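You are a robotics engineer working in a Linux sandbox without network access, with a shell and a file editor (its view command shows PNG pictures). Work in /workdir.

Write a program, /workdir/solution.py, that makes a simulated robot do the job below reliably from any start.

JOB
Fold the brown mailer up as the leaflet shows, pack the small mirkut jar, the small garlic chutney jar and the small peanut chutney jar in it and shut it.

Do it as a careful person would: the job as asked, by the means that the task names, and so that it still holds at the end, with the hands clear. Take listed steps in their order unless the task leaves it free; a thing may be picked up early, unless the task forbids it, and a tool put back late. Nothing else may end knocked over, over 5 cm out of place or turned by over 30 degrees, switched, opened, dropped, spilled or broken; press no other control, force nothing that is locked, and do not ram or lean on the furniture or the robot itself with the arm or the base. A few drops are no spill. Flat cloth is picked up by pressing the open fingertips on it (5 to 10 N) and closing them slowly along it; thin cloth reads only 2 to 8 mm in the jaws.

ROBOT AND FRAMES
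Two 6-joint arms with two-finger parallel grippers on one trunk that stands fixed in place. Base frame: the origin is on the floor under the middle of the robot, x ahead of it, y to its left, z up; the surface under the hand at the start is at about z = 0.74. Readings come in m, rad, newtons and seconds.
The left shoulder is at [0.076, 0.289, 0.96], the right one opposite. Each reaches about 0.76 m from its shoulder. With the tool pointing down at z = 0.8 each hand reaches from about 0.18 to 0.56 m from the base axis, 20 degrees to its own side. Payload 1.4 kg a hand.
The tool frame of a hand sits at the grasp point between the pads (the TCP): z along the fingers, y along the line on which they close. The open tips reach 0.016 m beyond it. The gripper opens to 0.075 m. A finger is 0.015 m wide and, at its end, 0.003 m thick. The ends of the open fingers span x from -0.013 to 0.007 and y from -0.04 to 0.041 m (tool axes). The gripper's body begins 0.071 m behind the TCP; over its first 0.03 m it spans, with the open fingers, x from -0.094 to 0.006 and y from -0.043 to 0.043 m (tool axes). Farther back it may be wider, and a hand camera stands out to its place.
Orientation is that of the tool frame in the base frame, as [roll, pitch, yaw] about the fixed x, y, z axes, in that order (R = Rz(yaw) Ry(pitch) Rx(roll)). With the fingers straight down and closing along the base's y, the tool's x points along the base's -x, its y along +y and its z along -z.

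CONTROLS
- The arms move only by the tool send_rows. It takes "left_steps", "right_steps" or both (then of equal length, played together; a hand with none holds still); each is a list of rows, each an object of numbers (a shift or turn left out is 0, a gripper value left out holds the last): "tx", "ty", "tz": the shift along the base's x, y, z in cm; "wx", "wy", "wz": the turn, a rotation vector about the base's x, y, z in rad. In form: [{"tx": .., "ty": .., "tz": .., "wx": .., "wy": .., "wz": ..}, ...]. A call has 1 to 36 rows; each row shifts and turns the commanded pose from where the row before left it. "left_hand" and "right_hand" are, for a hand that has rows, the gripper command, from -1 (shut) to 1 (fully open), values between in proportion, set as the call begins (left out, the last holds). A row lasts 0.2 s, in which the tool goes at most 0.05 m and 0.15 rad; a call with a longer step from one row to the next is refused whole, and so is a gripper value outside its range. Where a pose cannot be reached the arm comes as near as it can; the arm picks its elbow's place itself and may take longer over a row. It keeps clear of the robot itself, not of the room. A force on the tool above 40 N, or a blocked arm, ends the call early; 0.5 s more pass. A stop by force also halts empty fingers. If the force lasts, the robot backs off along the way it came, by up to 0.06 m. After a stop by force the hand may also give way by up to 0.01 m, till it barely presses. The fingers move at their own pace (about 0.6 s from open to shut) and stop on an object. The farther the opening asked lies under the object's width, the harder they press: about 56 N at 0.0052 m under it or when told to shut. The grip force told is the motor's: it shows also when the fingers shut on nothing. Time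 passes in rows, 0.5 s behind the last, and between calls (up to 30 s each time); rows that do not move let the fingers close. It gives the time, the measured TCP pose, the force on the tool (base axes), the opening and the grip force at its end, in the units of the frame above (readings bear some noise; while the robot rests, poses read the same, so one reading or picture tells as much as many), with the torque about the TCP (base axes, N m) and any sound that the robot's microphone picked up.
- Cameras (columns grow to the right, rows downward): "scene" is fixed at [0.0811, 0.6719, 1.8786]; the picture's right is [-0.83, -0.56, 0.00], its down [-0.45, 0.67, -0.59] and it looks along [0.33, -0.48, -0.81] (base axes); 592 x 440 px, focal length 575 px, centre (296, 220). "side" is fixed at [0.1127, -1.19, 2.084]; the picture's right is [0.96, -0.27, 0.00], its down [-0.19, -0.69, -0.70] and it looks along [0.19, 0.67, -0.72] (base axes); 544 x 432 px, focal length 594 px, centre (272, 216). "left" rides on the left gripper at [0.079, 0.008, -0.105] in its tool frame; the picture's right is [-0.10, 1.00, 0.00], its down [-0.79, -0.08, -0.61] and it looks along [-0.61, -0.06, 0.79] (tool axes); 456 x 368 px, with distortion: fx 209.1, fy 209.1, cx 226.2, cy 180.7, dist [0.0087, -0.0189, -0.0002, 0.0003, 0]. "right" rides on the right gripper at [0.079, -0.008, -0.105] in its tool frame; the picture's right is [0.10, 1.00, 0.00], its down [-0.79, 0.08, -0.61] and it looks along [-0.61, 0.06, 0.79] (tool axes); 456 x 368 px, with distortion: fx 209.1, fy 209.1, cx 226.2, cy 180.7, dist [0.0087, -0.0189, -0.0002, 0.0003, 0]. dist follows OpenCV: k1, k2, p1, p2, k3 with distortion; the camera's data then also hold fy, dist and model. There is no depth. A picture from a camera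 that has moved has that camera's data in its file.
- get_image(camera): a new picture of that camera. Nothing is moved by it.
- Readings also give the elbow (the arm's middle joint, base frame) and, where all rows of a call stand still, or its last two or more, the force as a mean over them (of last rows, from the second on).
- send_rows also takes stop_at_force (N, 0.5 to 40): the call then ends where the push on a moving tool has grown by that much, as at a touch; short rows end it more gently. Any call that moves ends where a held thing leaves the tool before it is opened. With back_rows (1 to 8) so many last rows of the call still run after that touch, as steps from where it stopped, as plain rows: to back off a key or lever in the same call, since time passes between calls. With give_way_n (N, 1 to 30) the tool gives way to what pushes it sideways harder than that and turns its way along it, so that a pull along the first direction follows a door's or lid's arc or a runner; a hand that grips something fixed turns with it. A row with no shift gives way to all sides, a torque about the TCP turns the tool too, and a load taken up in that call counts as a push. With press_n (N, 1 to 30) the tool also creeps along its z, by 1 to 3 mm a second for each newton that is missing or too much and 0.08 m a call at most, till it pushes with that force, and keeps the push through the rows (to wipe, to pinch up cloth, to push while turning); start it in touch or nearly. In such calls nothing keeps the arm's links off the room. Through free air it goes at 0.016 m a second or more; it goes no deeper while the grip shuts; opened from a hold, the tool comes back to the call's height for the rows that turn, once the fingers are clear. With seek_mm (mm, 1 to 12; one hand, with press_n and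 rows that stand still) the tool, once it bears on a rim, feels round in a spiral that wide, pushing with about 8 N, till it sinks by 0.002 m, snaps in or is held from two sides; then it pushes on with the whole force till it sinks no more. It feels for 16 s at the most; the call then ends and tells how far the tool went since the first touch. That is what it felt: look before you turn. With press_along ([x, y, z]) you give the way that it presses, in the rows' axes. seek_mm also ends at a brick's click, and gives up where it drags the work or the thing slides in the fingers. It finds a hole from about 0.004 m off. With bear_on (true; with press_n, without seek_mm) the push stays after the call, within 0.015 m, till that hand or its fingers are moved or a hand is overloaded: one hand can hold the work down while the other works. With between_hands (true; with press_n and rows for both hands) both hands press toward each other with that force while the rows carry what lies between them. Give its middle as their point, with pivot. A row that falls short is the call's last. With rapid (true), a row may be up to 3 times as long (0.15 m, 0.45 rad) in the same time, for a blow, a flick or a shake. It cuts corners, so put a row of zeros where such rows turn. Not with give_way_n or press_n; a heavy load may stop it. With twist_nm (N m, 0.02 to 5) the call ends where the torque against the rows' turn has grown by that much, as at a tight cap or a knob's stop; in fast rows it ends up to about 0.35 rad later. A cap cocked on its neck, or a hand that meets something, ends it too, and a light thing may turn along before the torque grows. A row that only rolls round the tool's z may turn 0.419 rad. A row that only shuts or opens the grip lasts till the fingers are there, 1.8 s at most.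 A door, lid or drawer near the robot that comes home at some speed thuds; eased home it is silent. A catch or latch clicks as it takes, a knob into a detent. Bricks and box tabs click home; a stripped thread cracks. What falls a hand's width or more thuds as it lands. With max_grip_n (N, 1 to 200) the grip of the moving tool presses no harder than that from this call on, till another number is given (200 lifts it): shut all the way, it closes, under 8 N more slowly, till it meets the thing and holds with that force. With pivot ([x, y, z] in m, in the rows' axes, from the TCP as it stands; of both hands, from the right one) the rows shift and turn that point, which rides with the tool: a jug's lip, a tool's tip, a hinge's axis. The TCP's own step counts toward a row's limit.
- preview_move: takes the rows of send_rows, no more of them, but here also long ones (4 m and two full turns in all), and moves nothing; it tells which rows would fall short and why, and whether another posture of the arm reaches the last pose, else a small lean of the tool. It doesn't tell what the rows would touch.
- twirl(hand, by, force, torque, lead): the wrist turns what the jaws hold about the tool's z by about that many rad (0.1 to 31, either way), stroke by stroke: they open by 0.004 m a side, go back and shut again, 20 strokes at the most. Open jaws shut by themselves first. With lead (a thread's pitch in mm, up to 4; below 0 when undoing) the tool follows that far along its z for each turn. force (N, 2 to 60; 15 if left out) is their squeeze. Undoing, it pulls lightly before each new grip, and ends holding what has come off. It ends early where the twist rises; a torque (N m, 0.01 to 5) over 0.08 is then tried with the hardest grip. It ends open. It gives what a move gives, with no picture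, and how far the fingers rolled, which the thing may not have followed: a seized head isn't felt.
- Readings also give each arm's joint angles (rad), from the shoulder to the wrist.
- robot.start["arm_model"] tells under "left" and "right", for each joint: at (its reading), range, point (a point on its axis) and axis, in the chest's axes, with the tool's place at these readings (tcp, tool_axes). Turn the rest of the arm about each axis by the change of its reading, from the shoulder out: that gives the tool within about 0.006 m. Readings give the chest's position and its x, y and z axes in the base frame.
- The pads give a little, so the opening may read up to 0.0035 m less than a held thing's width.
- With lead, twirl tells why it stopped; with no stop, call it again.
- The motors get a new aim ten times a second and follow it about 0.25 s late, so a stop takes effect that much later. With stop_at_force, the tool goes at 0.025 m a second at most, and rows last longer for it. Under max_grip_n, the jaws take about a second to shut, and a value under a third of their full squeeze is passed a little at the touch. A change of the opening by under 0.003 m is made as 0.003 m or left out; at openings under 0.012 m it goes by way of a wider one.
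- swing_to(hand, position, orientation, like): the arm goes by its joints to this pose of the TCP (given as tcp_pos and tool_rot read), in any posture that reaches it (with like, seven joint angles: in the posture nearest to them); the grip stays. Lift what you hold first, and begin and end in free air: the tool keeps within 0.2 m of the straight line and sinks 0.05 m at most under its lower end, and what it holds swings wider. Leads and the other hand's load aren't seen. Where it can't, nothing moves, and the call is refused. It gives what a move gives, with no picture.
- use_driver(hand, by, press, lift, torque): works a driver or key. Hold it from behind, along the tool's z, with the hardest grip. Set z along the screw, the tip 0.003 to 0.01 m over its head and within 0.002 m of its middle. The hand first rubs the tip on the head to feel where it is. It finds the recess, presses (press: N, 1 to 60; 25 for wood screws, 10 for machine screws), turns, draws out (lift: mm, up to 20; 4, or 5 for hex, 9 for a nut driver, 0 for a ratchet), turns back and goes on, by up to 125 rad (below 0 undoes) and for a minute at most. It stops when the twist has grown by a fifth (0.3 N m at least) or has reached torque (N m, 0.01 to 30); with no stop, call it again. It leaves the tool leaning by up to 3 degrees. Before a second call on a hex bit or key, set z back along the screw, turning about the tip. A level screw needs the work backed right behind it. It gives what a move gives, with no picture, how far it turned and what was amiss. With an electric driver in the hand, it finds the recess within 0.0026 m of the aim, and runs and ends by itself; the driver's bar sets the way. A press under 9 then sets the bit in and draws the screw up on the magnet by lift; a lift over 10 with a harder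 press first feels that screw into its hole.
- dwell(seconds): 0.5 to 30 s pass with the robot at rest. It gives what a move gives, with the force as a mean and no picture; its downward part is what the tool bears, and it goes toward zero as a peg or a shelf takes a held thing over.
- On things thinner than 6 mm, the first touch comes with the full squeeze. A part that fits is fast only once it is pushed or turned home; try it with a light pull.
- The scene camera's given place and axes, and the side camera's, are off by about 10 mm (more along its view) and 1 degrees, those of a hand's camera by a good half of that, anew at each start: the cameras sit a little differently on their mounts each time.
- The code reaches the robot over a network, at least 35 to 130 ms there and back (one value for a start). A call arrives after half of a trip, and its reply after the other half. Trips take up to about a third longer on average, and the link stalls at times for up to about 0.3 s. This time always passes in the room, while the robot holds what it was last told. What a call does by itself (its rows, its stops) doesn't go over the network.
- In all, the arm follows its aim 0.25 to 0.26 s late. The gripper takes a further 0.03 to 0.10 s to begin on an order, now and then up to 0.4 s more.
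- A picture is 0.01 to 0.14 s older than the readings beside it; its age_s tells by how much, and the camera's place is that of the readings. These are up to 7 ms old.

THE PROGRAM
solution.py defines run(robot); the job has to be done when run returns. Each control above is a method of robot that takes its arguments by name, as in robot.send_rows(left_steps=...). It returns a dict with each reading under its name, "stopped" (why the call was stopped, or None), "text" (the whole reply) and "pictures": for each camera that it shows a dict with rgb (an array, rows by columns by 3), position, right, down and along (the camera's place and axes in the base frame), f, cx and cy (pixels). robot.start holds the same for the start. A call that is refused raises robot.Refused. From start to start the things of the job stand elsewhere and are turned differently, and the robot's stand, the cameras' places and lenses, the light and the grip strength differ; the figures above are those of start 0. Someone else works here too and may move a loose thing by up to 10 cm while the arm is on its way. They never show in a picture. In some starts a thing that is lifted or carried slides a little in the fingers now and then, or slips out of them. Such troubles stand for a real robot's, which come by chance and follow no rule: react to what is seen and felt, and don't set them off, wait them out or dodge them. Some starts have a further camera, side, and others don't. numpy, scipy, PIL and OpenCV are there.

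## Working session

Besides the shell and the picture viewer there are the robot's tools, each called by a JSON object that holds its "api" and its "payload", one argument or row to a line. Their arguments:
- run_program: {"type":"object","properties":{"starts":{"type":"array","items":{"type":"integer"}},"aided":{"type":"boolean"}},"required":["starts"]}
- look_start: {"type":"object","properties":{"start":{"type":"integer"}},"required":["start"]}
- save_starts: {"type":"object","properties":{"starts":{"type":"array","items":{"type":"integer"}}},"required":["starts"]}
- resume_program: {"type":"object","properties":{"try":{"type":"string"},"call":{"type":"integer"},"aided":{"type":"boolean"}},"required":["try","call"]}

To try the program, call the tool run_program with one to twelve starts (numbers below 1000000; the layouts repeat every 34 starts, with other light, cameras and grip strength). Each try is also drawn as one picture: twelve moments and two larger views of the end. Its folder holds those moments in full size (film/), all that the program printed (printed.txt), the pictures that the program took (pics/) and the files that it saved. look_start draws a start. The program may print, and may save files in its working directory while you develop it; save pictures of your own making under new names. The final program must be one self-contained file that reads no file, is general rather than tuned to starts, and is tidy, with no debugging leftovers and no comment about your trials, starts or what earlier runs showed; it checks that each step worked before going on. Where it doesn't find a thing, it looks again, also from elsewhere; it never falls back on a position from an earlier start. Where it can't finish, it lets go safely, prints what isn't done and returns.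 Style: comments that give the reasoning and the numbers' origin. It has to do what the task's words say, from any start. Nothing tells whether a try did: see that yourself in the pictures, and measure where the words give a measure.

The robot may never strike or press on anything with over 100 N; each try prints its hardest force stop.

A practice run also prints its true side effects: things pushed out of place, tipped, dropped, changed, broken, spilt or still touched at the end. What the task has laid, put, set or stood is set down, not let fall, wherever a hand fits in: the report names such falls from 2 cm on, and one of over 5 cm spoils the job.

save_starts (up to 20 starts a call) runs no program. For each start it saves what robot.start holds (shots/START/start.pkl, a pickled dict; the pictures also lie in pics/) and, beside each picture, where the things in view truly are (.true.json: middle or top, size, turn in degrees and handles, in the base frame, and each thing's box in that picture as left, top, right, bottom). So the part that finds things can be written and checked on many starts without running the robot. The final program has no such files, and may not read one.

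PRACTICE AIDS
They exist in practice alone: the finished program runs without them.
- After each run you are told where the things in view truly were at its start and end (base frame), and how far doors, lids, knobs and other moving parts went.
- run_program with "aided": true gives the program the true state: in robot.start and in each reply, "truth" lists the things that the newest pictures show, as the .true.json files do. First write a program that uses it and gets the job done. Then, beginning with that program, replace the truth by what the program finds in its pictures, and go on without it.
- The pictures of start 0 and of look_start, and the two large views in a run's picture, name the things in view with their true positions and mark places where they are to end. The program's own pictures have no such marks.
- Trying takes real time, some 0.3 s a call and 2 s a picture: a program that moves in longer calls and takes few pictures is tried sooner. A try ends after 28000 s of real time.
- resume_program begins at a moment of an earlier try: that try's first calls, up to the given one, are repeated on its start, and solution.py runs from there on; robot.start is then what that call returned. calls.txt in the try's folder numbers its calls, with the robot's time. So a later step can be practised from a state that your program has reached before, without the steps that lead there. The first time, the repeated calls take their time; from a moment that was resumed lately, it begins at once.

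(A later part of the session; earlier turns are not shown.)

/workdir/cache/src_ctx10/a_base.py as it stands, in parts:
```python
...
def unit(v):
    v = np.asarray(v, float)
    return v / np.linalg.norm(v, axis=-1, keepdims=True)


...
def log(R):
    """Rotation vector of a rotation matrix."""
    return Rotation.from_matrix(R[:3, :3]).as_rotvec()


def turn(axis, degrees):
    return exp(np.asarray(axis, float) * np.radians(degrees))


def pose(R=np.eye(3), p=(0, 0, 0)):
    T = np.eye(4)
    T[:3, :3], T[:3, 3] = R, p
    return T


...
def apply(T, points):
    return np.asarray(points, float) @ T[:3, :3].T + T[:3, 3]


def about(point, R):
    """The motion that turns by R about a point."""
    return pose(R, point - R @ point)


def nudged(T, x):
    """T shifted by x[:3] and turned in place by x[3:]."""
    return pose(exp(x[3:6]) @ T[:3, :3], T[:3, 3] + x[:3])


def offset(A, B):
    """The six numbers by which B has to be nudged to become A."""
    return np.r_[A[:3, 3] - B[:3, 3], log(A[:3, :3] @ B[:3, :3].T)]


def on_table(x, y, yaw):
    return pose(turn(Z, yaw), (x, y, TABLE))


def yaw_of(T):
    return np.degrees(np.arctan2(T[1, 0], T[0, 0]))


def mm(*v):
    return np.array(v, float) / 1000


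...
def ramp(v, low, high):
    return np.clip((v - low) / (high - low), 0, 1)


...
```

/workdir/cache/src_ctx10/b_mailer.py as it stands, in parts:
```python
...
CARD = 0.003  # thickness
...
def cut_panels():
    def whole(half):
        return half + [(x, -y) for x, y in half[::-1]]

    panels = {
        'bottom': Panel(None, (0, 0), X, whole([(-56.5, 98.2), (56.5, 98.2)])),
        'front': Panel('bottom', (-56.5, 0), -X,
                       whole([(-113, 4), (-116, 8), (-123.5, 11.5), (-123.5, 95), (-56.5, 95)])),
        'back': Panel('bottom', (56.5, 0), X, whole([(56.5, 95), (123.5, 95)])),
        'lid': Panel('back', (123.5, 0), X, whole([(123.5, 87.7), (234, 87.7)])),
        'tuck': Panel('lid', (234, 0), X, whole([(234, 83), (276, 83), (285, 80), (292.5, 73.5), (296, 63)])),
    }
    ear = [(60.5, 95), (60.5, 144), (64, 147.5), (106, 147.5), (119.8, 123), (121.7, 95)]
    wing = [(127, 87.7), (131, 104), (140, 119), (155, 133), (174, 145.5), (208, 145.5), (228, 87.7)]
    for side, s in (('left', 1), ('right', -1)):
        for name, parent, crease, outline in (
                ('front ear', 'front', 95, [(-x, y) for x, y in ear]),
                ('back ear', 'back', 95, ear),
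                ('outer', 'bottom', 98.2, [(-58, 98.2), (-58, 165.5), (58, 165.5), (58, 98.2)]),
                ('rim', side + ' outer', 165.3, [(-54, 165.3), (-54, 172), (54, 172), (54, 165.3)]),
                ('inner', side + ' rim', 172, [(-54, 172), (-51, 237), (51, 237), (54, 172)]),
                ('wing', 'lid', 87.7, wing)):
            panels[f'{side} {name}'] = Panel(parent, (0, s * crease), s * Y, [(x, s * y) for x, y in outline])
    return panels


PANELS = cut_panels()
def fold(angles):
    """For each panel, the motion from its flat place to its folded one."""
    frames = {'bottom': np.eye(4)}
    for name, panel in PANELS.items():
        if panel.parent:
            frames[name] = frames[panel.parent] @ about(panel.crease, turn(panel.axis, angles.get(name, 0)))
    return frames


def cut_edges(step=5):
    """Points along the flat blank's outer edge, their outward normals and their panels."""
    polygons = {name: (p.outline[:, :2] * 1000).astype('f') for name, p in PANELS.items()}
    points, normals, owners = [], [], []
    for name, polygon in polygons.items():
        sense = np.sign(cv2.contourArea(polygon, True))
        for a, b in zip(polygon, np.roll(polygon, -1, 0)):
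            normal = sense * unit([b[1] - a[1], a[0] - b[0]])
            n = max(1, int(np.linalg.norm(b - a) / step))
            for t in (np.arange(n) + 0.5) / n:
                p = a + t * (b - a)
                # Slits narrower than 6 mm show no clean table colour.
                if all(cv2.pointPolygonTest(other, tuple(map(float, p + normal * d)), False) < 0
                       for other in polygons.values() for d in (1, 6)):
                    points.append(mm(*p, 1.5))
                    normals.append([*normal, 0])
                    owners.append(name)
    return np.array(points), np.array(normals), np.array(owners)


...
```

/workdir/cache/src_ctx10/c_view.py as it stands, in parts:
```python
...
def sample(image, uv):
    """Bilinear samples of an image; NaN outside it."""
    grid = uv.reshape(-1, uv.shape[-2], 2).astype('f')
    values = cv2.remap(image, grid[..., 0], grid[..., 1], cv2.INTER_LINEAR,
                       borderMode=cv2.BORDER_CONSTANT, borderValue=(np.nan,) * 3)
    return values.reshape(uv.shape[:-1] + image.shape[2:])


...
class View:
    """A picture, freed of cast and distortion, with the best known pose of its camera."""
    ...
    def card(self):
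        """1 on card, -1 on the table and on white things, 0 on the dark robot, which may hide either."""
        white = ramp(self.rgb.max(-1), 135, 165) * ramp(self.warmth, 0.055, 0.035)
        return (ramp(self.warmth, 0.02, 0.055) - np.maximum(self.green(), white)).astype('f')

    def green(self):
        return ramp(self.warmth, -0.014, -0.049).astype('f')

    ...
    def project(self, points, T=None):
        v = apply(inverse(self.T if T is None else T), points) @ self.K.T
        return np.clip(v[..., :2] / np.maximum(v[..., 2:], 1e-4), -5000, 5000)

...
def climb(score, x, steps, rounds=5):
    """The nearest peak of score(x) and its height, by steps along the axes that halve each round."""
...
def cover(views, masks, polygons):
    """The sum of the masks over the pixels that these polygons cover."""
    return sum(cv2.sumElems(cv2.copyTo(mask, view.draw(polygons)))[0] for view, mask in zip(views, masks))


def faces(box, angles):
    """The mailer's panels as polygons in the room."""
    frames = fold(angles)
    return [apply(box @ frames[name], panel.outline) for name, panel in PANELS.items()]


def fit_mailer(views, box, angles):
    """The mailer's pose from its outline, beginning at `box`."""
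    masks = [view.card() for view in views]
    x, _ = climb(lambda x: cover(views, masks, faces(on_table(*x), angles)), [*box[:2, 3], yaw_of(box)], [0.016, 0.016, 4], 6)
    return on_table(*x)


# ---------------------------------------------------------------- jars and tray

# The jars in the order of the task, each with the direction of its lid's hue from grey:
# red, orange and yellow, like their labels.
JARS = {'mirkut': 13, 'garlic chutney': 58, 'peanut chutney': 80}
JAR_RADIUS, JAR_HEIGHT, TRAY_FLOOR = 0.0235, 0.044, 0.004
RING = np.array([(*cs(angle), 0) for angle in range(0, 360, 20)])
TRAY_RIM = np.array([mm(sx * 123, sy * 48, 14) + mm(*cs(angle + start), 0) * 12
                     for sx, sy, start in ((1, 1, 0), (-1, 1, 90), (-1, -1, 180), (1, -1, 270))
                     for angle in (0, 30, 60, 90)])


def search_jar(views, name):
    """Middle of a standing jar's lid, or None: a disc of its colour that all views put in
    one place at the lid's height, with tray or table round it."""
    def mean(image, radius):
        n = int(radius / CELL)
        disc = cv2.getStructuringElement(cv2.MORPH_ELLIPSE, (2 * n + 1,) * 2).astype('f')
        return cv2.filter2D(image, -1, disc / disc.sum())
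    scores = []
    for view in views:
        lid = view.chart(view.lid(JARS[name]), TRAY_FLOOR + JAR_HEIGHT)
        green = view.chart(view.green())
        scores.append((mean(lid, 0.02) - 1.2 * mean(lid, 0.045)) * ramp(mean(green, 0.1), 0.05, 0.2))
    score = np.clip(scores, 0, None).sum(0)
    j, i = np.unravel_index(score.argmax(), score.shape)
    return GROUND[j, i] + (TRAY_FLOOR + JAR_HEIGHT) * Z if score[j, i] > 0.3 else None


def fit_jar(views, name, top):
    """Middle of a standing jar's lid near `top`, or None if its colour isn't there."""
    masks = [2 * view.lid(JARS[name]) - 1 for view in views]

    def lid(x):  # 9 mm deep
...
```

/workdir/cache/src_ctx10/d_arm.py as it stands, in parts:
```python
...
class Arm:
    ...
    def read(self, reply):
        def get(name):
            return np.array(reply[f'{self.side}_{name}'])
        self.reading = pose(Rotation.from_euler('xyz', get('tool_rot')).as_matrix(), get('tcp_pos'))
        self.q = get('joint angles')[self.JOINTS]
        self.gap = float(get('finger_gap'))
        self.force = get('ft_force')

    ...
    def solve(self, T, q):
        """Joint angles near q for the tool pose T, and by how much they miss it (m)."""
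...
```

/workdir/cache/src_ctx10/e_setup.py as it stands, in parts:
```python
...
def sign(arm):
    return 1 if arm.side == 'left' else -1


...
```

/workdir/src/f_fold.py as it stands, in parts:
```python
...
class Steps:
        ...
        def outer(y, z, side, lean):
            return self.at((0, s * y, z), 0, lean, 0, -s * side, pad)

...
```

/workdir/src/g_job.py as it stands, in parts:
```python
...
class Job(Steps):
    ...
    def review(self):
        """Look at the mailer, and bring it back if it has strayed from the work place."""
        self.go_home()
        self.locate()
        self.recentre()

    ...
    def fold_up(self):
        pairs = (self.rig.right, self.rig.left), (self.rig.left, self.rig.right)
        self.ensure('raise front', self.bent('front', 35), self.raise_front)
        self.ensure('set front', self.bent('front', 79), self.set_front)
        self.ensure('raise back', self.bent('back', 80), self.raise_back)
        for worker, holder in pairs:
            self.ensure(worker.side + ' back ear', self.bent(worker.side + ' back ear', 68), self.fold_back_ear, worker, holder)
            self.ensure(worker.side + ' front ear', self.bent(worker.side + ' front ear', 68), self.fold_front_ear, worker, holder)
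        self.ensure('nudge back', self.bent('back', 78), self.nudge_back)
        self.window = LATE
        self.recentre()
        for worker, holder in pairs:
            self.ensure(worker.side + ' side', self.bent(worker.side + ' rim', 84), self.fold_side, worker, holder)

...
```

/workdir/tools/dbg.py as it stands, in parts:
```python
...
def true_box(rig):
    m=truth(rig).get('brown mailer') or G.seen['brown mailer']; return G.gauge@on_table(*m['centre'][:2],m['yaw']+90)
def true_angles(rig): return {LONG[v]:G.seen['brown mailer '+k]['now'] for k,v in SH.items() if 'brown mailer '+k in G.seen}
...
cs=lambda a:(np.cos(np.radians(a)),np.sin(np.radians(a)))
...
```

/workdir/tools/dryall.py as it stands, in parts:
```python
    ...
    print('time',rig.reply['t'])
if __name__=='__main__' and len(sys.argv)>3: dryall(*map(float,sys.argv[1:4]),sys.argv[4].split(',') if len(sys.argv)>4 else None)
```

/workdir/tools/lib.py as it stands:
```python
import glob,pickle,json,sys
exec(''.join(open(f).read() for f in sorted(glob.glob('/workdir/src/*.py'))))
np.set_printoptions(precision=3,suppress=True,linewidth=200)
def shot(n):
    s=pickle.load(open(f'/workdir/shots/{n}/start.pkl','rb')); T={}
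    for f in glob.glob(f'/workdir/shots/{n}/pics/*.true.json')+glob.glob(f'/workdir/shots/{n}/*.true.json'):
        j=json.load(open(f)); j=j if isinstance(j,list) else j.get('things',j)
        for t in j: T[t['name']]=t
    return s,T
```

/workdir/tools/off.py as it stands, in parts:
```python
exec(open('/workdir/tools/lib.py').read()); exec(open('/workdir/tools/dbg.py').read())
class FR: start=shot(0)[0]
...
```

View /workdir/v/s.png

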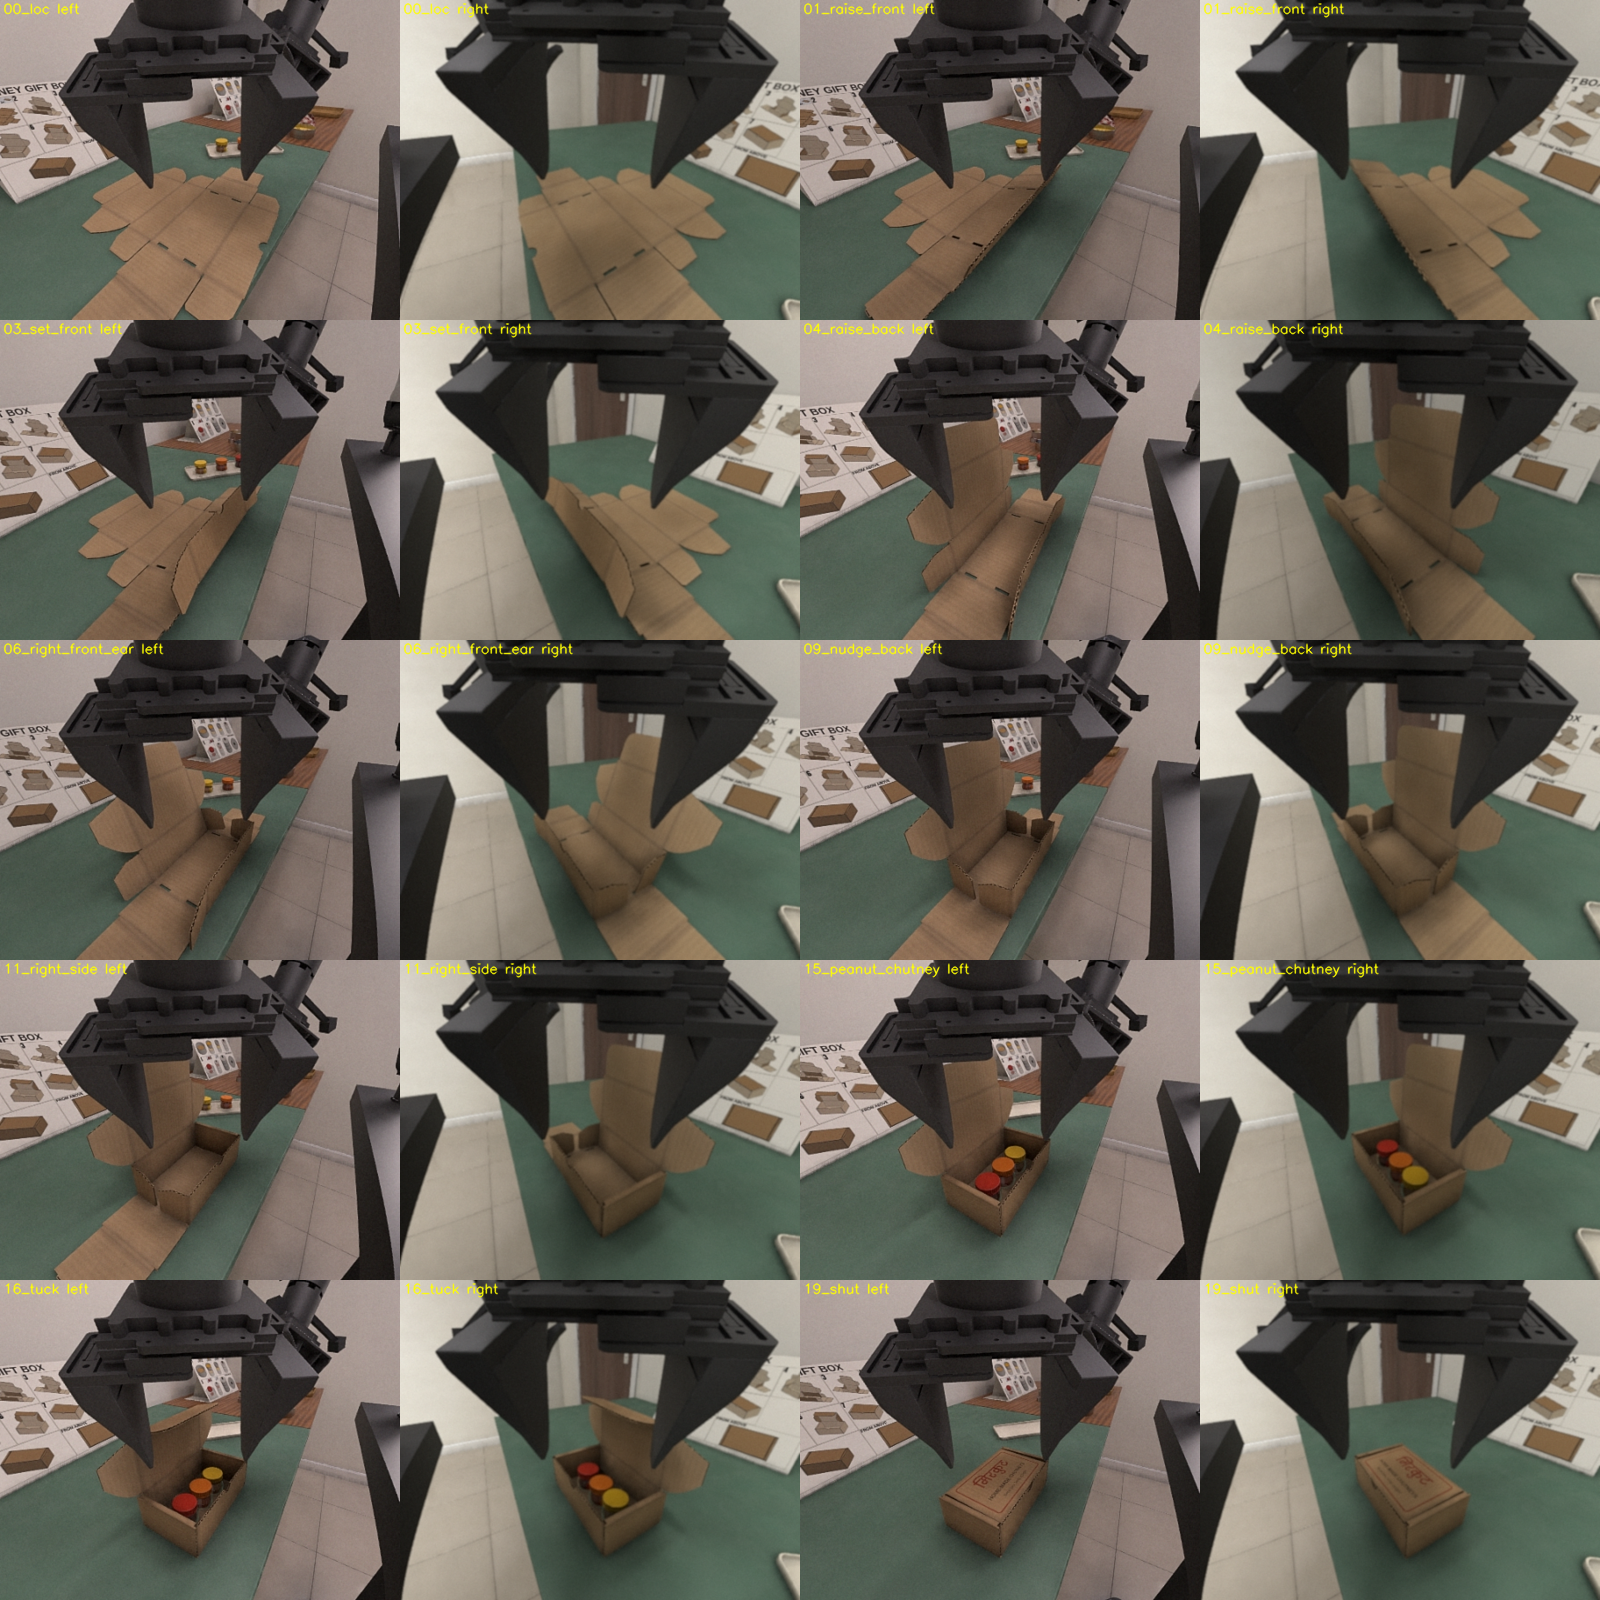

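```bash
cd /workdir; cat > tools/ds.py <<'E'
"dataset of home views: load(pattern) -> list of dicts with views, box, ang"
exec(open('/workdir/tools/lib.py').read())
def load(*pats):
    out=[]
    for pat in pats:
        for f in sorted(glob.glob(f'/workdir/runs/{pat}')):
            d=pickle.load(open(f,'rb'))
            if 'left' not in d['pics'] or 'ang' not in d: continue
            m=[t for t in d['last'].get('truth',[]) if t['name']=='brown mailer']
            tilt=d.get('tilt',m[0]['tilt'] if m else 0)
            if tilt<2: tilt=0
            A=dict.fromkeys(PANELS,0)|d['ang']; A['bottom']=tilt
            box=d['box']@pose(p=mm(-56.5*(1-cs(tilt)[0]),0,0))
            out.append(dict(name=f.split('/')[-2].replace('_start','/')+' '+f.split('snap_')[1][:-4],pics=d['pics'],Ts=d['Ts'],box=box,ang=A))
    return out
def views(d): return [View(d['pics'][c],d['Ts'][c]) for c in('left','right')]
def overlay(v,box,A,im=None,col=(0,255,255),k=1):
    if im is None: im=np.ascontiguousarray(cv2.resize(np.clip(v.rgb*1.3,0,255).astype('u1')[:,:,::-1],None,fx=k,fy=k,interpolation=cv2.INTER_CUBIC))
    for P in faces(box,A): cv2.polylines(im,[((v.project(P)+.5)*k*16-8).astype('i')],True,col,1,cv2.LINE_AA,4)
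    return im
def tile(ims,cols,f='/workdir/v/s.png'):
    while len(ims)%cols: ims.append(np.zeros_like(ims[0]))
    cv2.imwrite(f,np.vstack([np.hstack(ims[i:i+cols]) for i in range(0,len(ims),cols)]))
E
python3 - <<'E'
p='src/b_mailer.py'; s=open(p).read()
s=s.replace("""    frames = {'bottom': np.eye(4)}
""","""    # The angle of the bottom is its tilt: a half-folded mailer may lie on its back wall.
    frames = {'bottom': about(PANELS['back'].crease, turn(Y, angles.get('bottom', 0)))}
"""); open(p,'w').write(s)
E
python3 - <<'E'
exec(open('/workdir/tools/ds.py').read())
D=load('071_start15/snap*','071_start32/snap*')
for d in D: print(d['name'],d['box'][:2,3]*1e3,{k[:1]+k.split()[-1][:2]+k.split()[len(k.split())//2][:1]:round(v) for k,v in d['ang'].items() if abs(v)>2}) if d['name'][-5:] in('front','ntre','_back') else 0
ims=[]
for i in (3,9,16,23,28,31):
    for v in views(D[i]):
        ims.append(overlay(v,D[i]['box'],D[i]['ang'])[::-1,::-1]); ims.append(cv2.cvtColor(((v.card()+1)*127).astype('u1'),8)[::-1,::-1])
tile([cv2.resize(np.ascontiguousarray(i),(400,323),interpolation=cv2.INTER_AREA) for i in ims],4)
E
```

```text
071/15 01_raise_front [430.422 121.631] {'bbob': 19, 'ffrf': 46, 'bbab': 19}
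071/15 03_set_front [400.614 114.384] {'bbob': 18, 'ffrf': 87, 'bbab': 18, 'leaf': -11, 'reaf': -11}
071/15 04_raise_back [388.438 118.514] {'ffrf': 84, 'bbab': 87, 'leaf': -11, 'leab': -12, 'reaf': -11, 'reab': -12}
071/15 09_nudge_back [378.439 118.661] {'ffrf': 87, 'bbab': 88, 'leaf': 83, 'leab': 85, 'reaf': 82, 'reab': 82}
071/32 01_raise_front [412.458 120.677] {'bbob': 12, 'ffrf': 48, 'bbab': 20}
071/32 02_set_front [412.239 119.667] {'bbob': 13, 'ffrf': 86, 'bbab': 20, 'leaf': -11, 'reaf': -11}
071/32 03_raise_back [401.696 121.795] {'ffrf': 82, 'bbab': 87, 'llil': 3, 'leaf': -11, 'leab': -11, 'reaf': -11, 'reab': -11}
071/32 08_nudge_back [396.701 122.82 ] {'ffrf': 87, 'bbab': 88, 'llil': 3, 'leaf': 82, 'leab': 83, 'reaf': 82, 'reab': 84}
```

View /workdir/v/s.png

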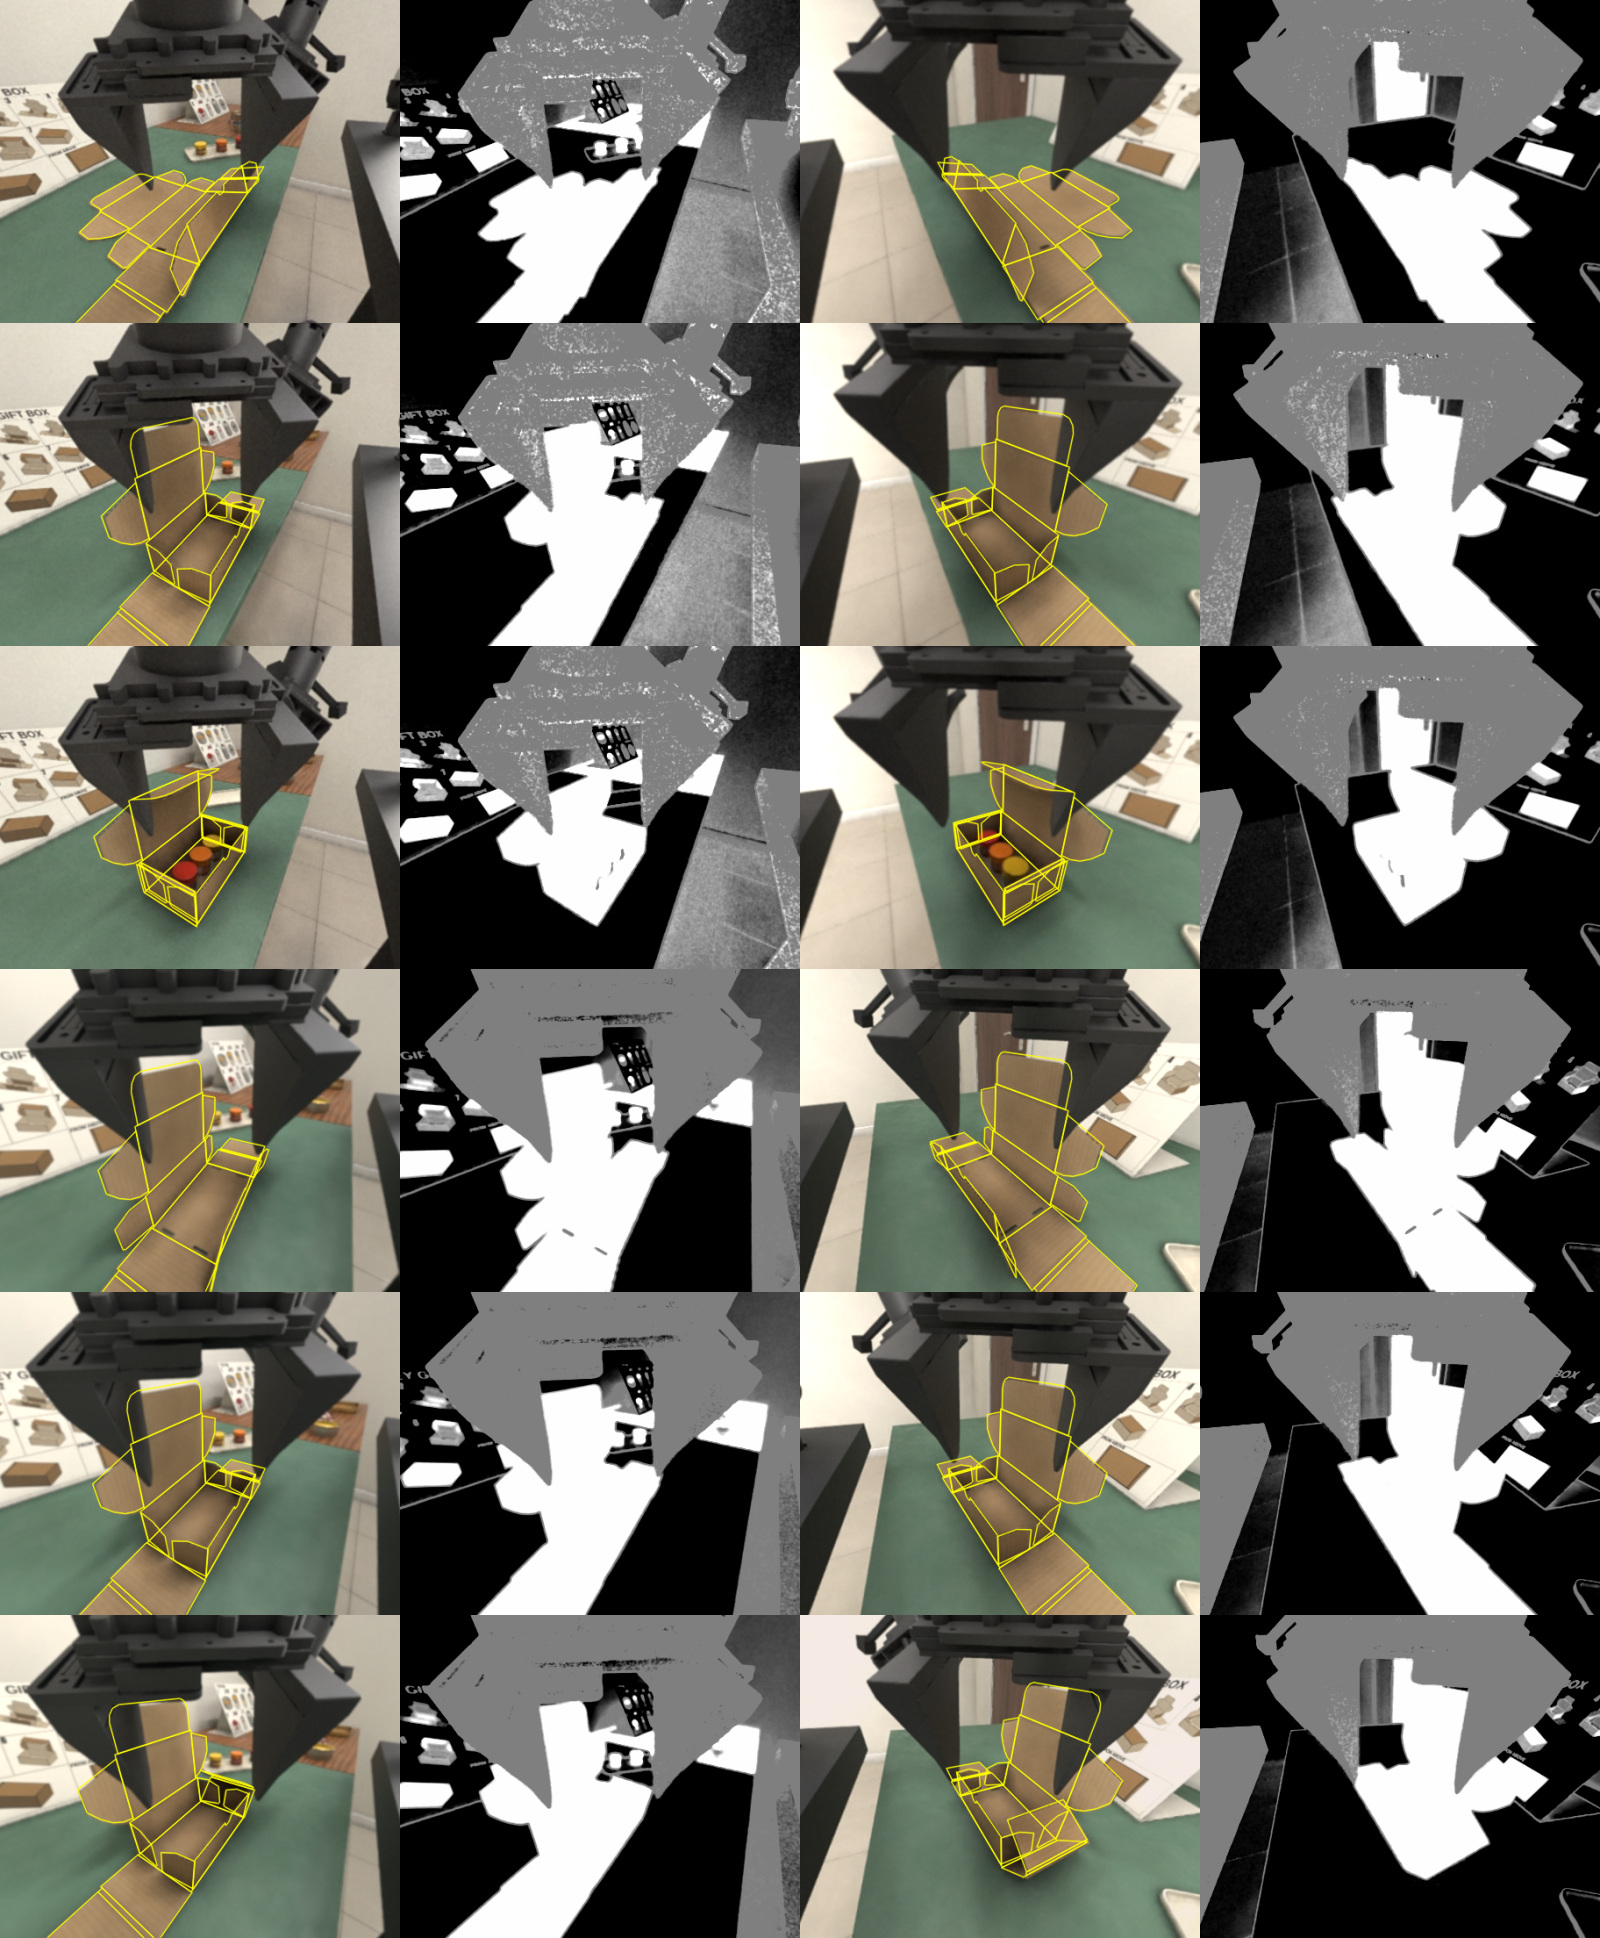

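```bash
cd /workdir; python3 - <<'E'
p='src/b_mailer.py'; s=open(p).read()
a=s.index("def cut_edges(")
s=s[:a]+'''def faces(box, angles):
    """The mailer's panels as polygons in the room."""
    frames = fold(angles)
    return [apply(box @ frames[name], panel.outline) for name, panel in PANELS.items()]


def panel_map():
    """The flat blank at one cell a mm, from -300 mm on: the number of the panel there, or -1."""
    canvas = np.full((600, 600), -1, 'i')
    for number, panel in enumerate(PANELS.values()):
        cv2.fillPoly(canvas, [np.round(16000 * panel.outline[:, :2] + 4800).astype('i')], number, shift=4)
    return canvas


PANEL_MAP = panel_map()


def panel_at(points):
    i, j = np.clip(1000 * np.moveaxis(points[..., :2], -1, 0) + 300.5, 0, 599).astype('i')
    return PANEL_MAP[j, i]


class Borders:
    """Points along the borders of the flat blank's panels, each standing for `lengths` of border."""

    def __init__(self, step=0.006):
        rows = []
        for number, panel in enumerate(PANELS.values()):
            sense = np.sign(cv2.contourArea(panel.outline[:, :2].astype('f'), True))
            for a, b in zip(panel.outline, np.roll(panel.outline, -1, 0)):
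                n = max(1, int(np.linalg.norm(b - a) / step))
                normal = sense * unit(np.cross(b - a, Z))
                for t in (np.arange(n) + 0.5) / n:
                    point = a + t * (b - a)
                    near, far = panel_at(point + np.outer((0.0015, 0.006), normal))
                    if near < number:  # a crease belongs to the panel that it carries
                        # Slits narrower than 6 mm show no clean table colour.
                        rows.append((point, normal, (b - a) / n, number, near >= 0, max(near, far) < 0))
        self.points, self.normals, self.pieces, self.owners, self.creases, self.open = map(np.array, zip(*rows))


BORDERS = Borders()
EDGE_POINTS, EDGE_NORMALS = BORDERS.points[BORDERS.open], BORDERS.normals[BORDERS.open]


'''
s=s.replace("Borders(step=0.006)","Borders()").replace("def __init__(self, step=0.006)","def __init__(self, step=0.005)")
open(p,'w').write(s)
p='src/c_view.py'; s=open(p).read()
a=s.index("def faces("); b=s.index("# ---------------------------------------------------------------- jars and tray")
s=s[:a]+'''def fit_mailer(views, box, angles):
    """The mailer's pose from its outline, beginning at `box`."""
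    masks = [view.card() for view in views]
    x, _ = climb(lambda x: cover(views, masks, faces(on_table(*x), angles)), [*box[:2, 3], yaw_of(box)], [0.016, 0.016, 4], 6)
    return on_table(*x)


class Match:
    """How well a folded mailer matches some views, in pixels: it should cover card and
    nothing else, and the picture should change across those of its borders that are in sight."""
    EDGE, HALF, BASE = 4, 0.025, 0.45

    def __init__(self, views):
        self.views, self.masks, self.changes = views, [view.card() for view in views], []
        for view in views:
            light = np.log(view.rgb + 10)
            gx, gy = (cv2.Sobel(light, -1, *order, scale=1 / 8) for order in ((1, 0), (0, 1)))
            change = cv2.GaussianBlur(np.dstack([(a * b).mean(-1) for a, b in ((gx, gx), (gx, gy), (gy, gy))]), (0, 0), 1.0)
            self.changes.append(np.where(view.robot()[..., None], np.float32('nan'), change))

    def __call__(self, box, angles):
        frames = box @ np.array(list(fold(angles).values()))
        polygons = [apply(frame, panel.outline) for frame, panel in zip(frames, PANELS.values())]
        score = cover(self.views, self.masks, polygons)
        bends = np.abs([angles[name] for name in PANELS])[BORDERS.owners]
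        weights = np.where(BORDERS.creases, ramp(bends, 20, 70), 1)
        used = weights > 0
        owners, weights = BORDERS.owners[used], weights[used]
        points = np.einsum('nij,nj->ni', frames[owners, :3, :3], BORDERS.points[used]) + frames[owners, :3, 3]
        pieces = np.einsum('nij,nj->ni', frames[owners, :3, :3], BORDERS.pieces[used])
        flat = (points - frames[:, None, :3, 3]) @ frames[:, :3, :3] - CARD / 2 * Z  # in each panel's own frame
        for view, change in zip(self.views, self.changes):
            eye = (view.T[:3, 3] - frames[:, None, :3, 3]) @ frames[:, :3, :3] - CARD / 2 * Z
            # A panel hides what lies over 2 mm behind its middle plane.
            k, n = np.nonzero(flat[..., 2] * np.sign(eye[..., 2]) < -0.002)
            a, b = flat[k, n], eye[k, 0]
            seen = np.ones(len(points), bool)
            seen[n[panel_at(a + (b - a) * (a[:, 2:] / (a - b)[:, 2:])) == k]] = False
            uv = view.project(points[seen])
            du, dv = (view.project(points[seen] + pieces[seen]) - uv).T
            length = np.hypot(du, dv) + 1e-6
            across = np.sqrt(np.abs((sample(change, uv) [0] * np.c_[dv * dv, -2 * du * dv, du * du]).sum(1))) / length
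            score += self.EDGE * np.nansum(weights[seen] * length * (across / (across + self.HALF) - self.BASE))
        return score


def fit_folds(views, box, angles, guesses):
    """The mailer's pose and the angles of its creases, beginning at `box` and `angles`.

    guesses: the creases that may have changed much, each with the range to be searched.
    """
    match = Match(views)
    names = [name for name in PANELS if name in guesses or angles[name]]
    before = np.array([angles[name] for name in names], float)
    slack = np.array([60 if name in guesses else 6 for name in names])

    def state(x):
        found = angles | dict(zip(names, x[3:]))
        found['bottom'] = max(found['bottom'], 0)
        return on_table(*x[:3]), found

    def score(x):
        return match(*state(x)) - 8 * np.log1p(((x[3:] - before) / slack) ** 2).sum()
    x = np.r_[box[:2, 3], yaw_of(box), before]
    steps = np.r_[0.008, 0.008, 2, [6] * len(names)]
    for rounds in (2, 4):
        x, _ = climb(score, x, steps * (np.arange(len(x)) < 3) * 2, 3)
        for name, (low, high) in guesses.items():
            trials = np.tile(x, (int((high - low) / 4) + 2, 1))
            trials[1:, 3 + names.index(name)] = np.arange(low, high + 1, 4)
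            x = max(trials, key=score)
        x, _ = climb(score, x, steps, rounds)
    return state(x)


'''+s[b:]
s=s.replace("sample(change, uv) [0]","sample(change, uv[None])[0]")
s=s.replace('''    def green(self):''','''    def robot(self):
        """The dark, colourless hands, and 3 px round them."""
        low, high = cv2.blur(self.rgb, (3, 3)).min(-1), cv2.blur(self.rgb, (3, 3)).max(-1)
        dark = ((high < 70) & (high - low < 0.16 * high + 2)).astype('u1')
        return cv2.dilate(cv2.morphologyEx(dark, cv2.MORPH_OPEN, np.ones((5, 5))), np.ones((9, 9))) > 0

    def green(self):''')
open(p,'w').write(s)
E
cat > tools/evalfit.py <<'E'
exec(open('/workdir/tools/ds.py').read())
import time
from multiprocessing import Pool
AB={'bottom':'t','front':'F','back':'B','lid':'L','tuck':'T'}
for s_ in('left','right'):
    for k,v in(('front ear','fe'),('back ear','be'),('outer','O'),('rim','T'),('inner','I'),('wing','W')): AB[f'{s_} {k}']=s_[0]+v
def guesses(tag):
    tag=tag.replace('_',' ')
    if tag in('raise front','set front'): return {'front':(0,100),'back':(0,32),'bottom':(0,24)}
    if tag=='raise back': return {'back':(0,100),'bottom':(0,24),'lid':(0,12)}
    if tag=='nudge back': return {'back':(60,100)}
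    if tag.endswith('ear'): return {tag:(-16,100),'back':(60,96)}
    if tag.endswith('side'): return {tag.split()[0]+' '+k:(0,100) for k in('outer','rim','inner')}
    if tag=='tuck': return {'tuck':(0,112)}
    if tag.endswith('wing'): return {tag:(0,112)}
    if tag=='shut': return {'lid':(0,96),'tuck':(60,100)}
    return {}
def one(i):
    d=D[i]; p=D[i-1] if i and D[i-1]['name'].split()[0]==d['name'].split()[0] else d
    t=time.process_time(); tag=d['name'].split()[1][3:]
    box,A=fit_folds(views(d),d['box']@pose(turn(Z,1),mm(4,3,0)) if tag=='recentre' else p['box'],dict(p['ang']),guesses(tag)); e=offset(box,d['box'])
    return f"{d['name']:28s} {time.process_time()-t:4.1f}s e({e[0]*1e3:4.1f},{e[1]*1e3:4.1f},{np.degrees(e[5]):4.1f}) "+' '.join(f"{AB[k]}{d['ang'][k]:.0f}>{A[k]:.0f}" for k in PANELS if abs(A[k]-d['ang'][k])>3.5)
if __name__=='__main__':
    cv2.setNumThreads(1); D=load(*(sys.argv[1:] or ['071_start15/snap*','071_start32/snap*']))
    with Pool(2) as P: print('\n'.join(P.map(one,range(len(D)),1)))
E
OMP_NUM_THREADS=1 python3 tools/evalfit.py
```

```text
071/15 00_loc                 0.3s e( 1.0,-2.0, 0.0) 
071/15 01_raise_front         0.7s e(21.1, 3.5,-0.5) t19>0 F46>66 B19>-4
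071/15 02_recentre            0.7s e(-1.9,-0.1, 0.8) t17>13 F36>45 lO0>4
071/15 03_set_front           0.7s e( 2.3, 2.0, 0.5) F87>50 lfe-11>-0 rfe-11>0
071/15 04_raise_back          1.0s e(-1.8,-0.1, 0.5) t0>16 F84>46 B87>100 L1>10 lfe-11>1 lbe-12>-8 rfe-11>-7
071/15 05_right_back_ear      1.0s e( 0.0, 0.0, 1.0) L1>4 T0>26 lW0>-9 rW-1>-5
071/15 06_right_front_ear     1.0s e(-1.0, 1.0, 0.0) B73>77 T0>31 lW0>-6
071/15 07_left_back_ear       1.1s e( 0.0, 0.0, 0.0) L0>4 T0>24 lW-1>-6 rW-1>-6
071/15 08_left_front_ear      1.2s e(-0.0,-0.0, 0.5) L0>5 T0>34 lW-1>-7
071/15 09_nudge_back          1.2s e(-1.0,-1.1, 1.0) T0>7 lO0>5 lT1>-5
071/15 10_recentre            0.9s e( 0.9,-0.9, 0.5) T0>9 lW-1>-7 rW-1>-5
071/15 11_right_side          1.4s e( 0.0, 0.0, 0.5) B88>92 T0>12 lW-1>-6 rT88>100 rI92>87 rW-1>-5
071/15 12_left_side           1.7s e(-0.0, 1.1, 0.8) L1>7 lT92>81 lI88>94 rfe90>96 rbe90>102
071/15 13_mirkut              1.3s e( 0.0, 0.0, 1.0) T0>13 lfe90>110 lbe90>94 rfe90>95 rbe90>109
071/15 14_garlic_chutney      1.2s e( 0.0, 0.0, 1.0) T0>14 lfe90>104 lbe90>94 rfe90>97 rbe90>109 rW-1>5
071/15 15_peanut_chutney      1.3s e( 1.0,-0.0, 1.2) L-2>4 lfe90>103 lbe90>94 lW-1>-6 rO90>93
071/15 16_tuck                1.4s e(-2.1, 0.1, 0.5) lfe90>95 lbe90>95 rfe90>95 rbe90>110
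071/15 17_right_wing          1.4s e(-3.0,-0.0,-0.5) lfe90>95 lbe90>95 lW-1>3 rfe90>98 rbe90>96
071/15 18_left_wing           1.4s e(-0.0,-1.0, 0.5) lfe90>94 rfe90>95 rbe90>95 rO90>96
071/15 19_shut                1.8s e(-0.0,-1.0, 0.2) T88>111 lfe90>103 lbe90>103 lT91>101 rbe90>96 rT88>97
071/32 00_loc                 0.2s e( 0.0, 0.0,-0.3) 
071/32 01_raise_front         0.7s e( 4.2,-1.8, 0.0) t12>1 F48>65 B20>7
071/32 02_set_front           0.8s e(-0.8, 1.0, 0.2) lfe-11>-0 lbe0>-4 lW0>-5 rfe-11>0 rW0>-5
071/32 03_raise_back          0.9s e(-5.5,-0.1,-1.0) t0>9 B87>97 lbe-11>-15 lW0>-6 rbe-11>0 rW0>-10
071/32 04_right_back_ear      1.1s e(-1.0,-0.0,-0.0) lW0>4 rW-1>3
071/32 05_right_front_ear     1.1s e(-1.0,-0.0,-0.0) T0>-15
071/32 06_left_back_ear       1.0s e(-1.0, 0.0,-0.0) lW-0>5 rW-1>3
071/32 07_left_front_ear      1.2s e(-1.0, 1.0,-0.3) B74>69 T0>-6
071/32 08_nudge_back          1.0s e(-0.0,-1.0,-0.0) L3>8 lW-0>-5
071/32 09_recentre            0.9s e(-0.1, 0.2,-0.0) T0>11
071/32 10_right_side          1.8s e( 0.9,-0.2, 0.5) T0>-12 rT50>90 rI52>13
071/32 11_recentre            1.2s e( 1.7,-0.7, 1.0) rT50>55
```

```bash
cd /workdir; python3 - <<'E'
p='src/c_view.py'; s=open(p).read()
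a=s.index("def fit_folds("); b=s.index("# ---------------------------------------------------------------- jars and tray")
s=s[:a]+'''def fit_folds(views, box, angles, expected):
    """The mailer's pose and the angles of its creases after a step.

    box, angles: as they were before; expected: the angles that the step should have changed.
    Other creases that are still flat (0) or locked (90) are taken to have stayed so.
    """
    match = Match(views)
    names = [name for name in PANELS if name in expected or angles[name] not in (0, 90)]
    slack = np.array([40 if name in expected else 6 for name in names])
    likely = np.array([(angles | expected)[name] for name in names], float)
    # Each angle is searched so that what hangs on its panel keeps its direction in the room.
    moves = np.eye(len(names))
    for name, other, share in (('bottom', 'back', 1), ('bottom', 'front', -1)):
        if name in names and other in names:
            moves[names.index(name), names.index(other)] = share

    def state(x):
        found = angles | dict(zip(names, x[3:] @ moves))
        return on_table(*x[:3]), found

    def score(x):
        box, found = state(x)
        if not 0 <= found['bottom'] <= max(found['back'], 0) + 1:  # nothing reaches under the table
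            return -np.inf
        return match(box, found) - 15 * np.log1p(((x[3:] @ moves - likely) / slack) ** 2).sum()
    steps, results = np.r_[0.008, 0.008, 2, [6] * len(names)], []
    for begin in (angles | expected, angles)[:1 + bool(expected)]:
        x = np.r_[box[:2, 3], yaw_of(box), np.linalg.solve(moves.T, [begin[name] for name in names])]
        x, _ = climb(score, x, np.r_[2 * steps[:3], np.zeros(len(names))], 3)
        for name in [*expected] * 2:
            trials = np.tile(x, (35, 1))
            trials[1:, 3 + names.index(name)] = np.arange(-20, 116, 4)
            x = max(trials, key=score)
        results.append(climb(score, x, steps, 4))
    return state(max(results, key=lambda result: result[1])[0])


'''+s[b:]
open(p,'w').write(s)
s=open('tools/evalfit.py').read()
a=s.index("def guesses"); 
s=s[:a]+'''def guesses(tag):
    tag=tag.replace('_',' '); sd=tag.split()[0]
    if tag=='raise front': return {'bottom':15,'back':20,'front':47}
    if tag=='set front': return {'front':86,'bottom':15,'back':20,'left front ear':-11,'right front ear':-11}
    if tag=='raise back': return {'back':87,'bottom':0,'lid':2,'left back ear':-11,'right back ear':-11}
    if tag=='nudge back': return {'back':87}
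    if tag.endswith('back ear'): return {tag:82,'back':78}
    if tag.endswith('ear'): return {tag:82}
    if tag.endswith('side'): return {sd+' '+k:50 for k in('outer','rim','inner')}
    if tag=='tuck': return {'tuck':75}
    if tag.endswith('wing'): return {tag:96}
    if tag=='shut': return {'lid':90,'tuck':88}
    return {}
def one(S):
    o=[]; box,A=S[0]['box'],dict.fromkeys(PANELS,0)
    for d in S:
        t=time.process_time(); tag=d['name'].split()[1][3:]; ex=guesses(tag); sd=tag.split('_')[0]
        if tag.endswith('side') and d['ang'][sd+' rim']>80: ex={}; A|={f'{sd} {k}':90 for k in('outer','rim','inner','front ear','back ear')}
        box,A=fit_folds(views(d),d['box']@pose(turn(Z,1),mm(4,3,0)) if tag=='recentre' else box,A,ex); e=offset(box,d['box'])
        o.append(f"{d['name']:28s} {time.process_time()-t:4.1f}s e({e[0]*1e3:4.1f},{e[1]*1e3:4.1f},{np.degrees(e[5]):4.1f}) "+' '.join(f"{AB[k]}{d['ang'][k]:.0f}>{A[k]:.0f}" for k in PANELS if abs(A[k]-d['ang'][k])>3.5))
    return '\\n'.join(l for l in o if not QUIET or '>' in l or max(map(abs,eval(l[l.index('e(')+1:l.index(')')+1])))>2.5)
QUIET=True
if __name__=='__main__':
    cv2.setNumThreads(1); R=[load(r+'*/snap*') for r in sys.argv[1:] or ['071_start15','071_start32']]
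    with Pool(2) as P: print('\\n'.join(P.map(one,R,1)))
'''
open('tools/evalfit.py','w').write(s)
E
OMP_NUM_THREADS=1 python3 tools/evalfit.py
```

```text
071/15 06_right_front_ear     1.0s e(-0.4, 1.7,-0.2) L1>7 lbe-12>-7
071/15 07_left_back_ear       1.2s e(-0.4,-0.3, 0.3) L0>8
071/15 08_left_front_ear      1.2s e(-0.4, 0.7, 0.5) L0>6
071/15 09_nudge_back          1.1s e(-0.4,-0.4, 0.5) L1>6 rfe82>78
071/15 10_recentre            0.5s e(-0.1,-0.9, 0.5) B85>81 L1>10
071/15 11_right_side          0.4s e(-0.1,-0.8, 0.0) L1>6 lfe83>80
071/15 12_left_side           0.3s e( 1.8, 0.2, 0.5) L1>6
071/15 13_mirkut              0.4s e( 0.8, 0.2, 0.8) L-0>4
071/15 14_garlic_chutney      0.2s e( 0.8, 0.2, 0.8) L-2>4
071/15 15_peanut_chutney      0.4s e( 0.8, 1.2, 0.5) L-2>6
071/15 16_tuck                1.0s e(-2.2, 0.3, 0.5) L-0>6 T76>72
071/15 17_right_wing          1.0s e(-1.2, 0.3, 0.0) L1>4
071/15 18_left_wing           1.4s e(-0.2, 0.2, 0.8) lW97>101
071/15 19_shut                1.5s e(-0.2,-0.7, 0.8) T88>111 lW97>101
071/32 02_set_front           1.6s e( 1.5, 1.2, 0.2) F86>90 B20>16
071/32 08_nudge_back          1.0s e( 1.0, 0.0,-0.2) B88>92 L3>-2
071/32 09_recentre            0.6s e(-0.1, 0.2,-0.0) B86>90 L3>-3
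071/32 10_right_side          2.2s e( 1.8,-1.0, 0.5) B85>90 L2>-5 lfe82>78 rT50>103 rI52>0
071/32 11_recentre            0.6s e( 1.7,-0.7, 0.5) B82>90 L2>-10 rT50>102 rI52>0
```

```bash
cd /workdir; OMP_NUM_THREADS=1 python3 - <<'E'
exec(open('/workdir/tools/ds.py').read())
D=load('071_start15/snap*','071_start32/snap*')
for i in (0,4,9,12,15,20,23,26,28):
    d=D[i]; o=d['name'][:22].ljust(24)
    for v in views(d):
        m=Match([v]); T0=v.T
        def sc(x): v.T=T0@nudged(np.eye(4),x); return m(d['box'],d['ang'])-3*np.sum((x/np.r_[[.002]*3,[.01]*3])**2)
        x,b=climb(sc,np.zeros(6),[.002]*3+[.008]*3,4); o+=f" | {np.round(x[:3]*1e3,1)} {np.round(np.degrees(x[3:]),1)} +{b-sc(np.zeros(6)):.0f}"
    print(o)
ims=[]
for i in (9,12,28):
    for v in views(D[i]): ims.append(overlay(v,D[i]['box'],D[i]['ang'],k=3)[::-1,::-1][230:800,420:950])
tile(ims,3)
E
```

```text
071/15 00_loc            | [ 0.5  0.2 -1.5] [0.  0.1 0. ] +73 | [1.5 2.  0. ] [0.  0.  0.2] +165
071/15 04_raise_back     | [ 0.5  1.8 -1.5] [0.  0.  0.1] +318 | [-1.5  0.5 -2. ] [ 0.  -0.1  0.6] +422
071/15 09_nudge_back     | [ 1.5  3.  -3. ] [ 0.   0.1 -0.2] +427 | [ 0.  3. -1.] [0.2 0.  0.9] +194
071/15 12_left_side      | [0.  2.  1.5] [0. 0. 0.] +236 | [ 0.2  2.  -3. ] [0.  0.  1.1] +193
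071/15 15_peanut_chutn   | [-1.   2.  -1.5] [ 0.   0.  -0.1] +144 | [-2.   2.3 -3.5] [0.1 0.  1.1] +344
071/32 00_loc            | [ 0.   1.  -3.5] [0. 0. 0.] +76 | [ 0.   1.  -2.5] [0. 0. 0.] +44
071/32 03_raise_back     | [ 0.5  4.  -3. ] [ 0.   0.2 -1. ] +615 | [-2.   1.5 -0.5] [0.  0.  0.2] +300
071/32 06_left_back_ea   | [ 1.   3.3 -5. ] [-0.1 -0.1 -0.5] +345 | [-0.2  1.5 -0.8] [0.  0.  0.1] +135
071/32 08_nudge_back     | [ 1.   4.  -3.3] [ 0.   0.  -0.9] +482 | [-1.2  1.  -1. ] [0.  0.1 0.5] +102
```

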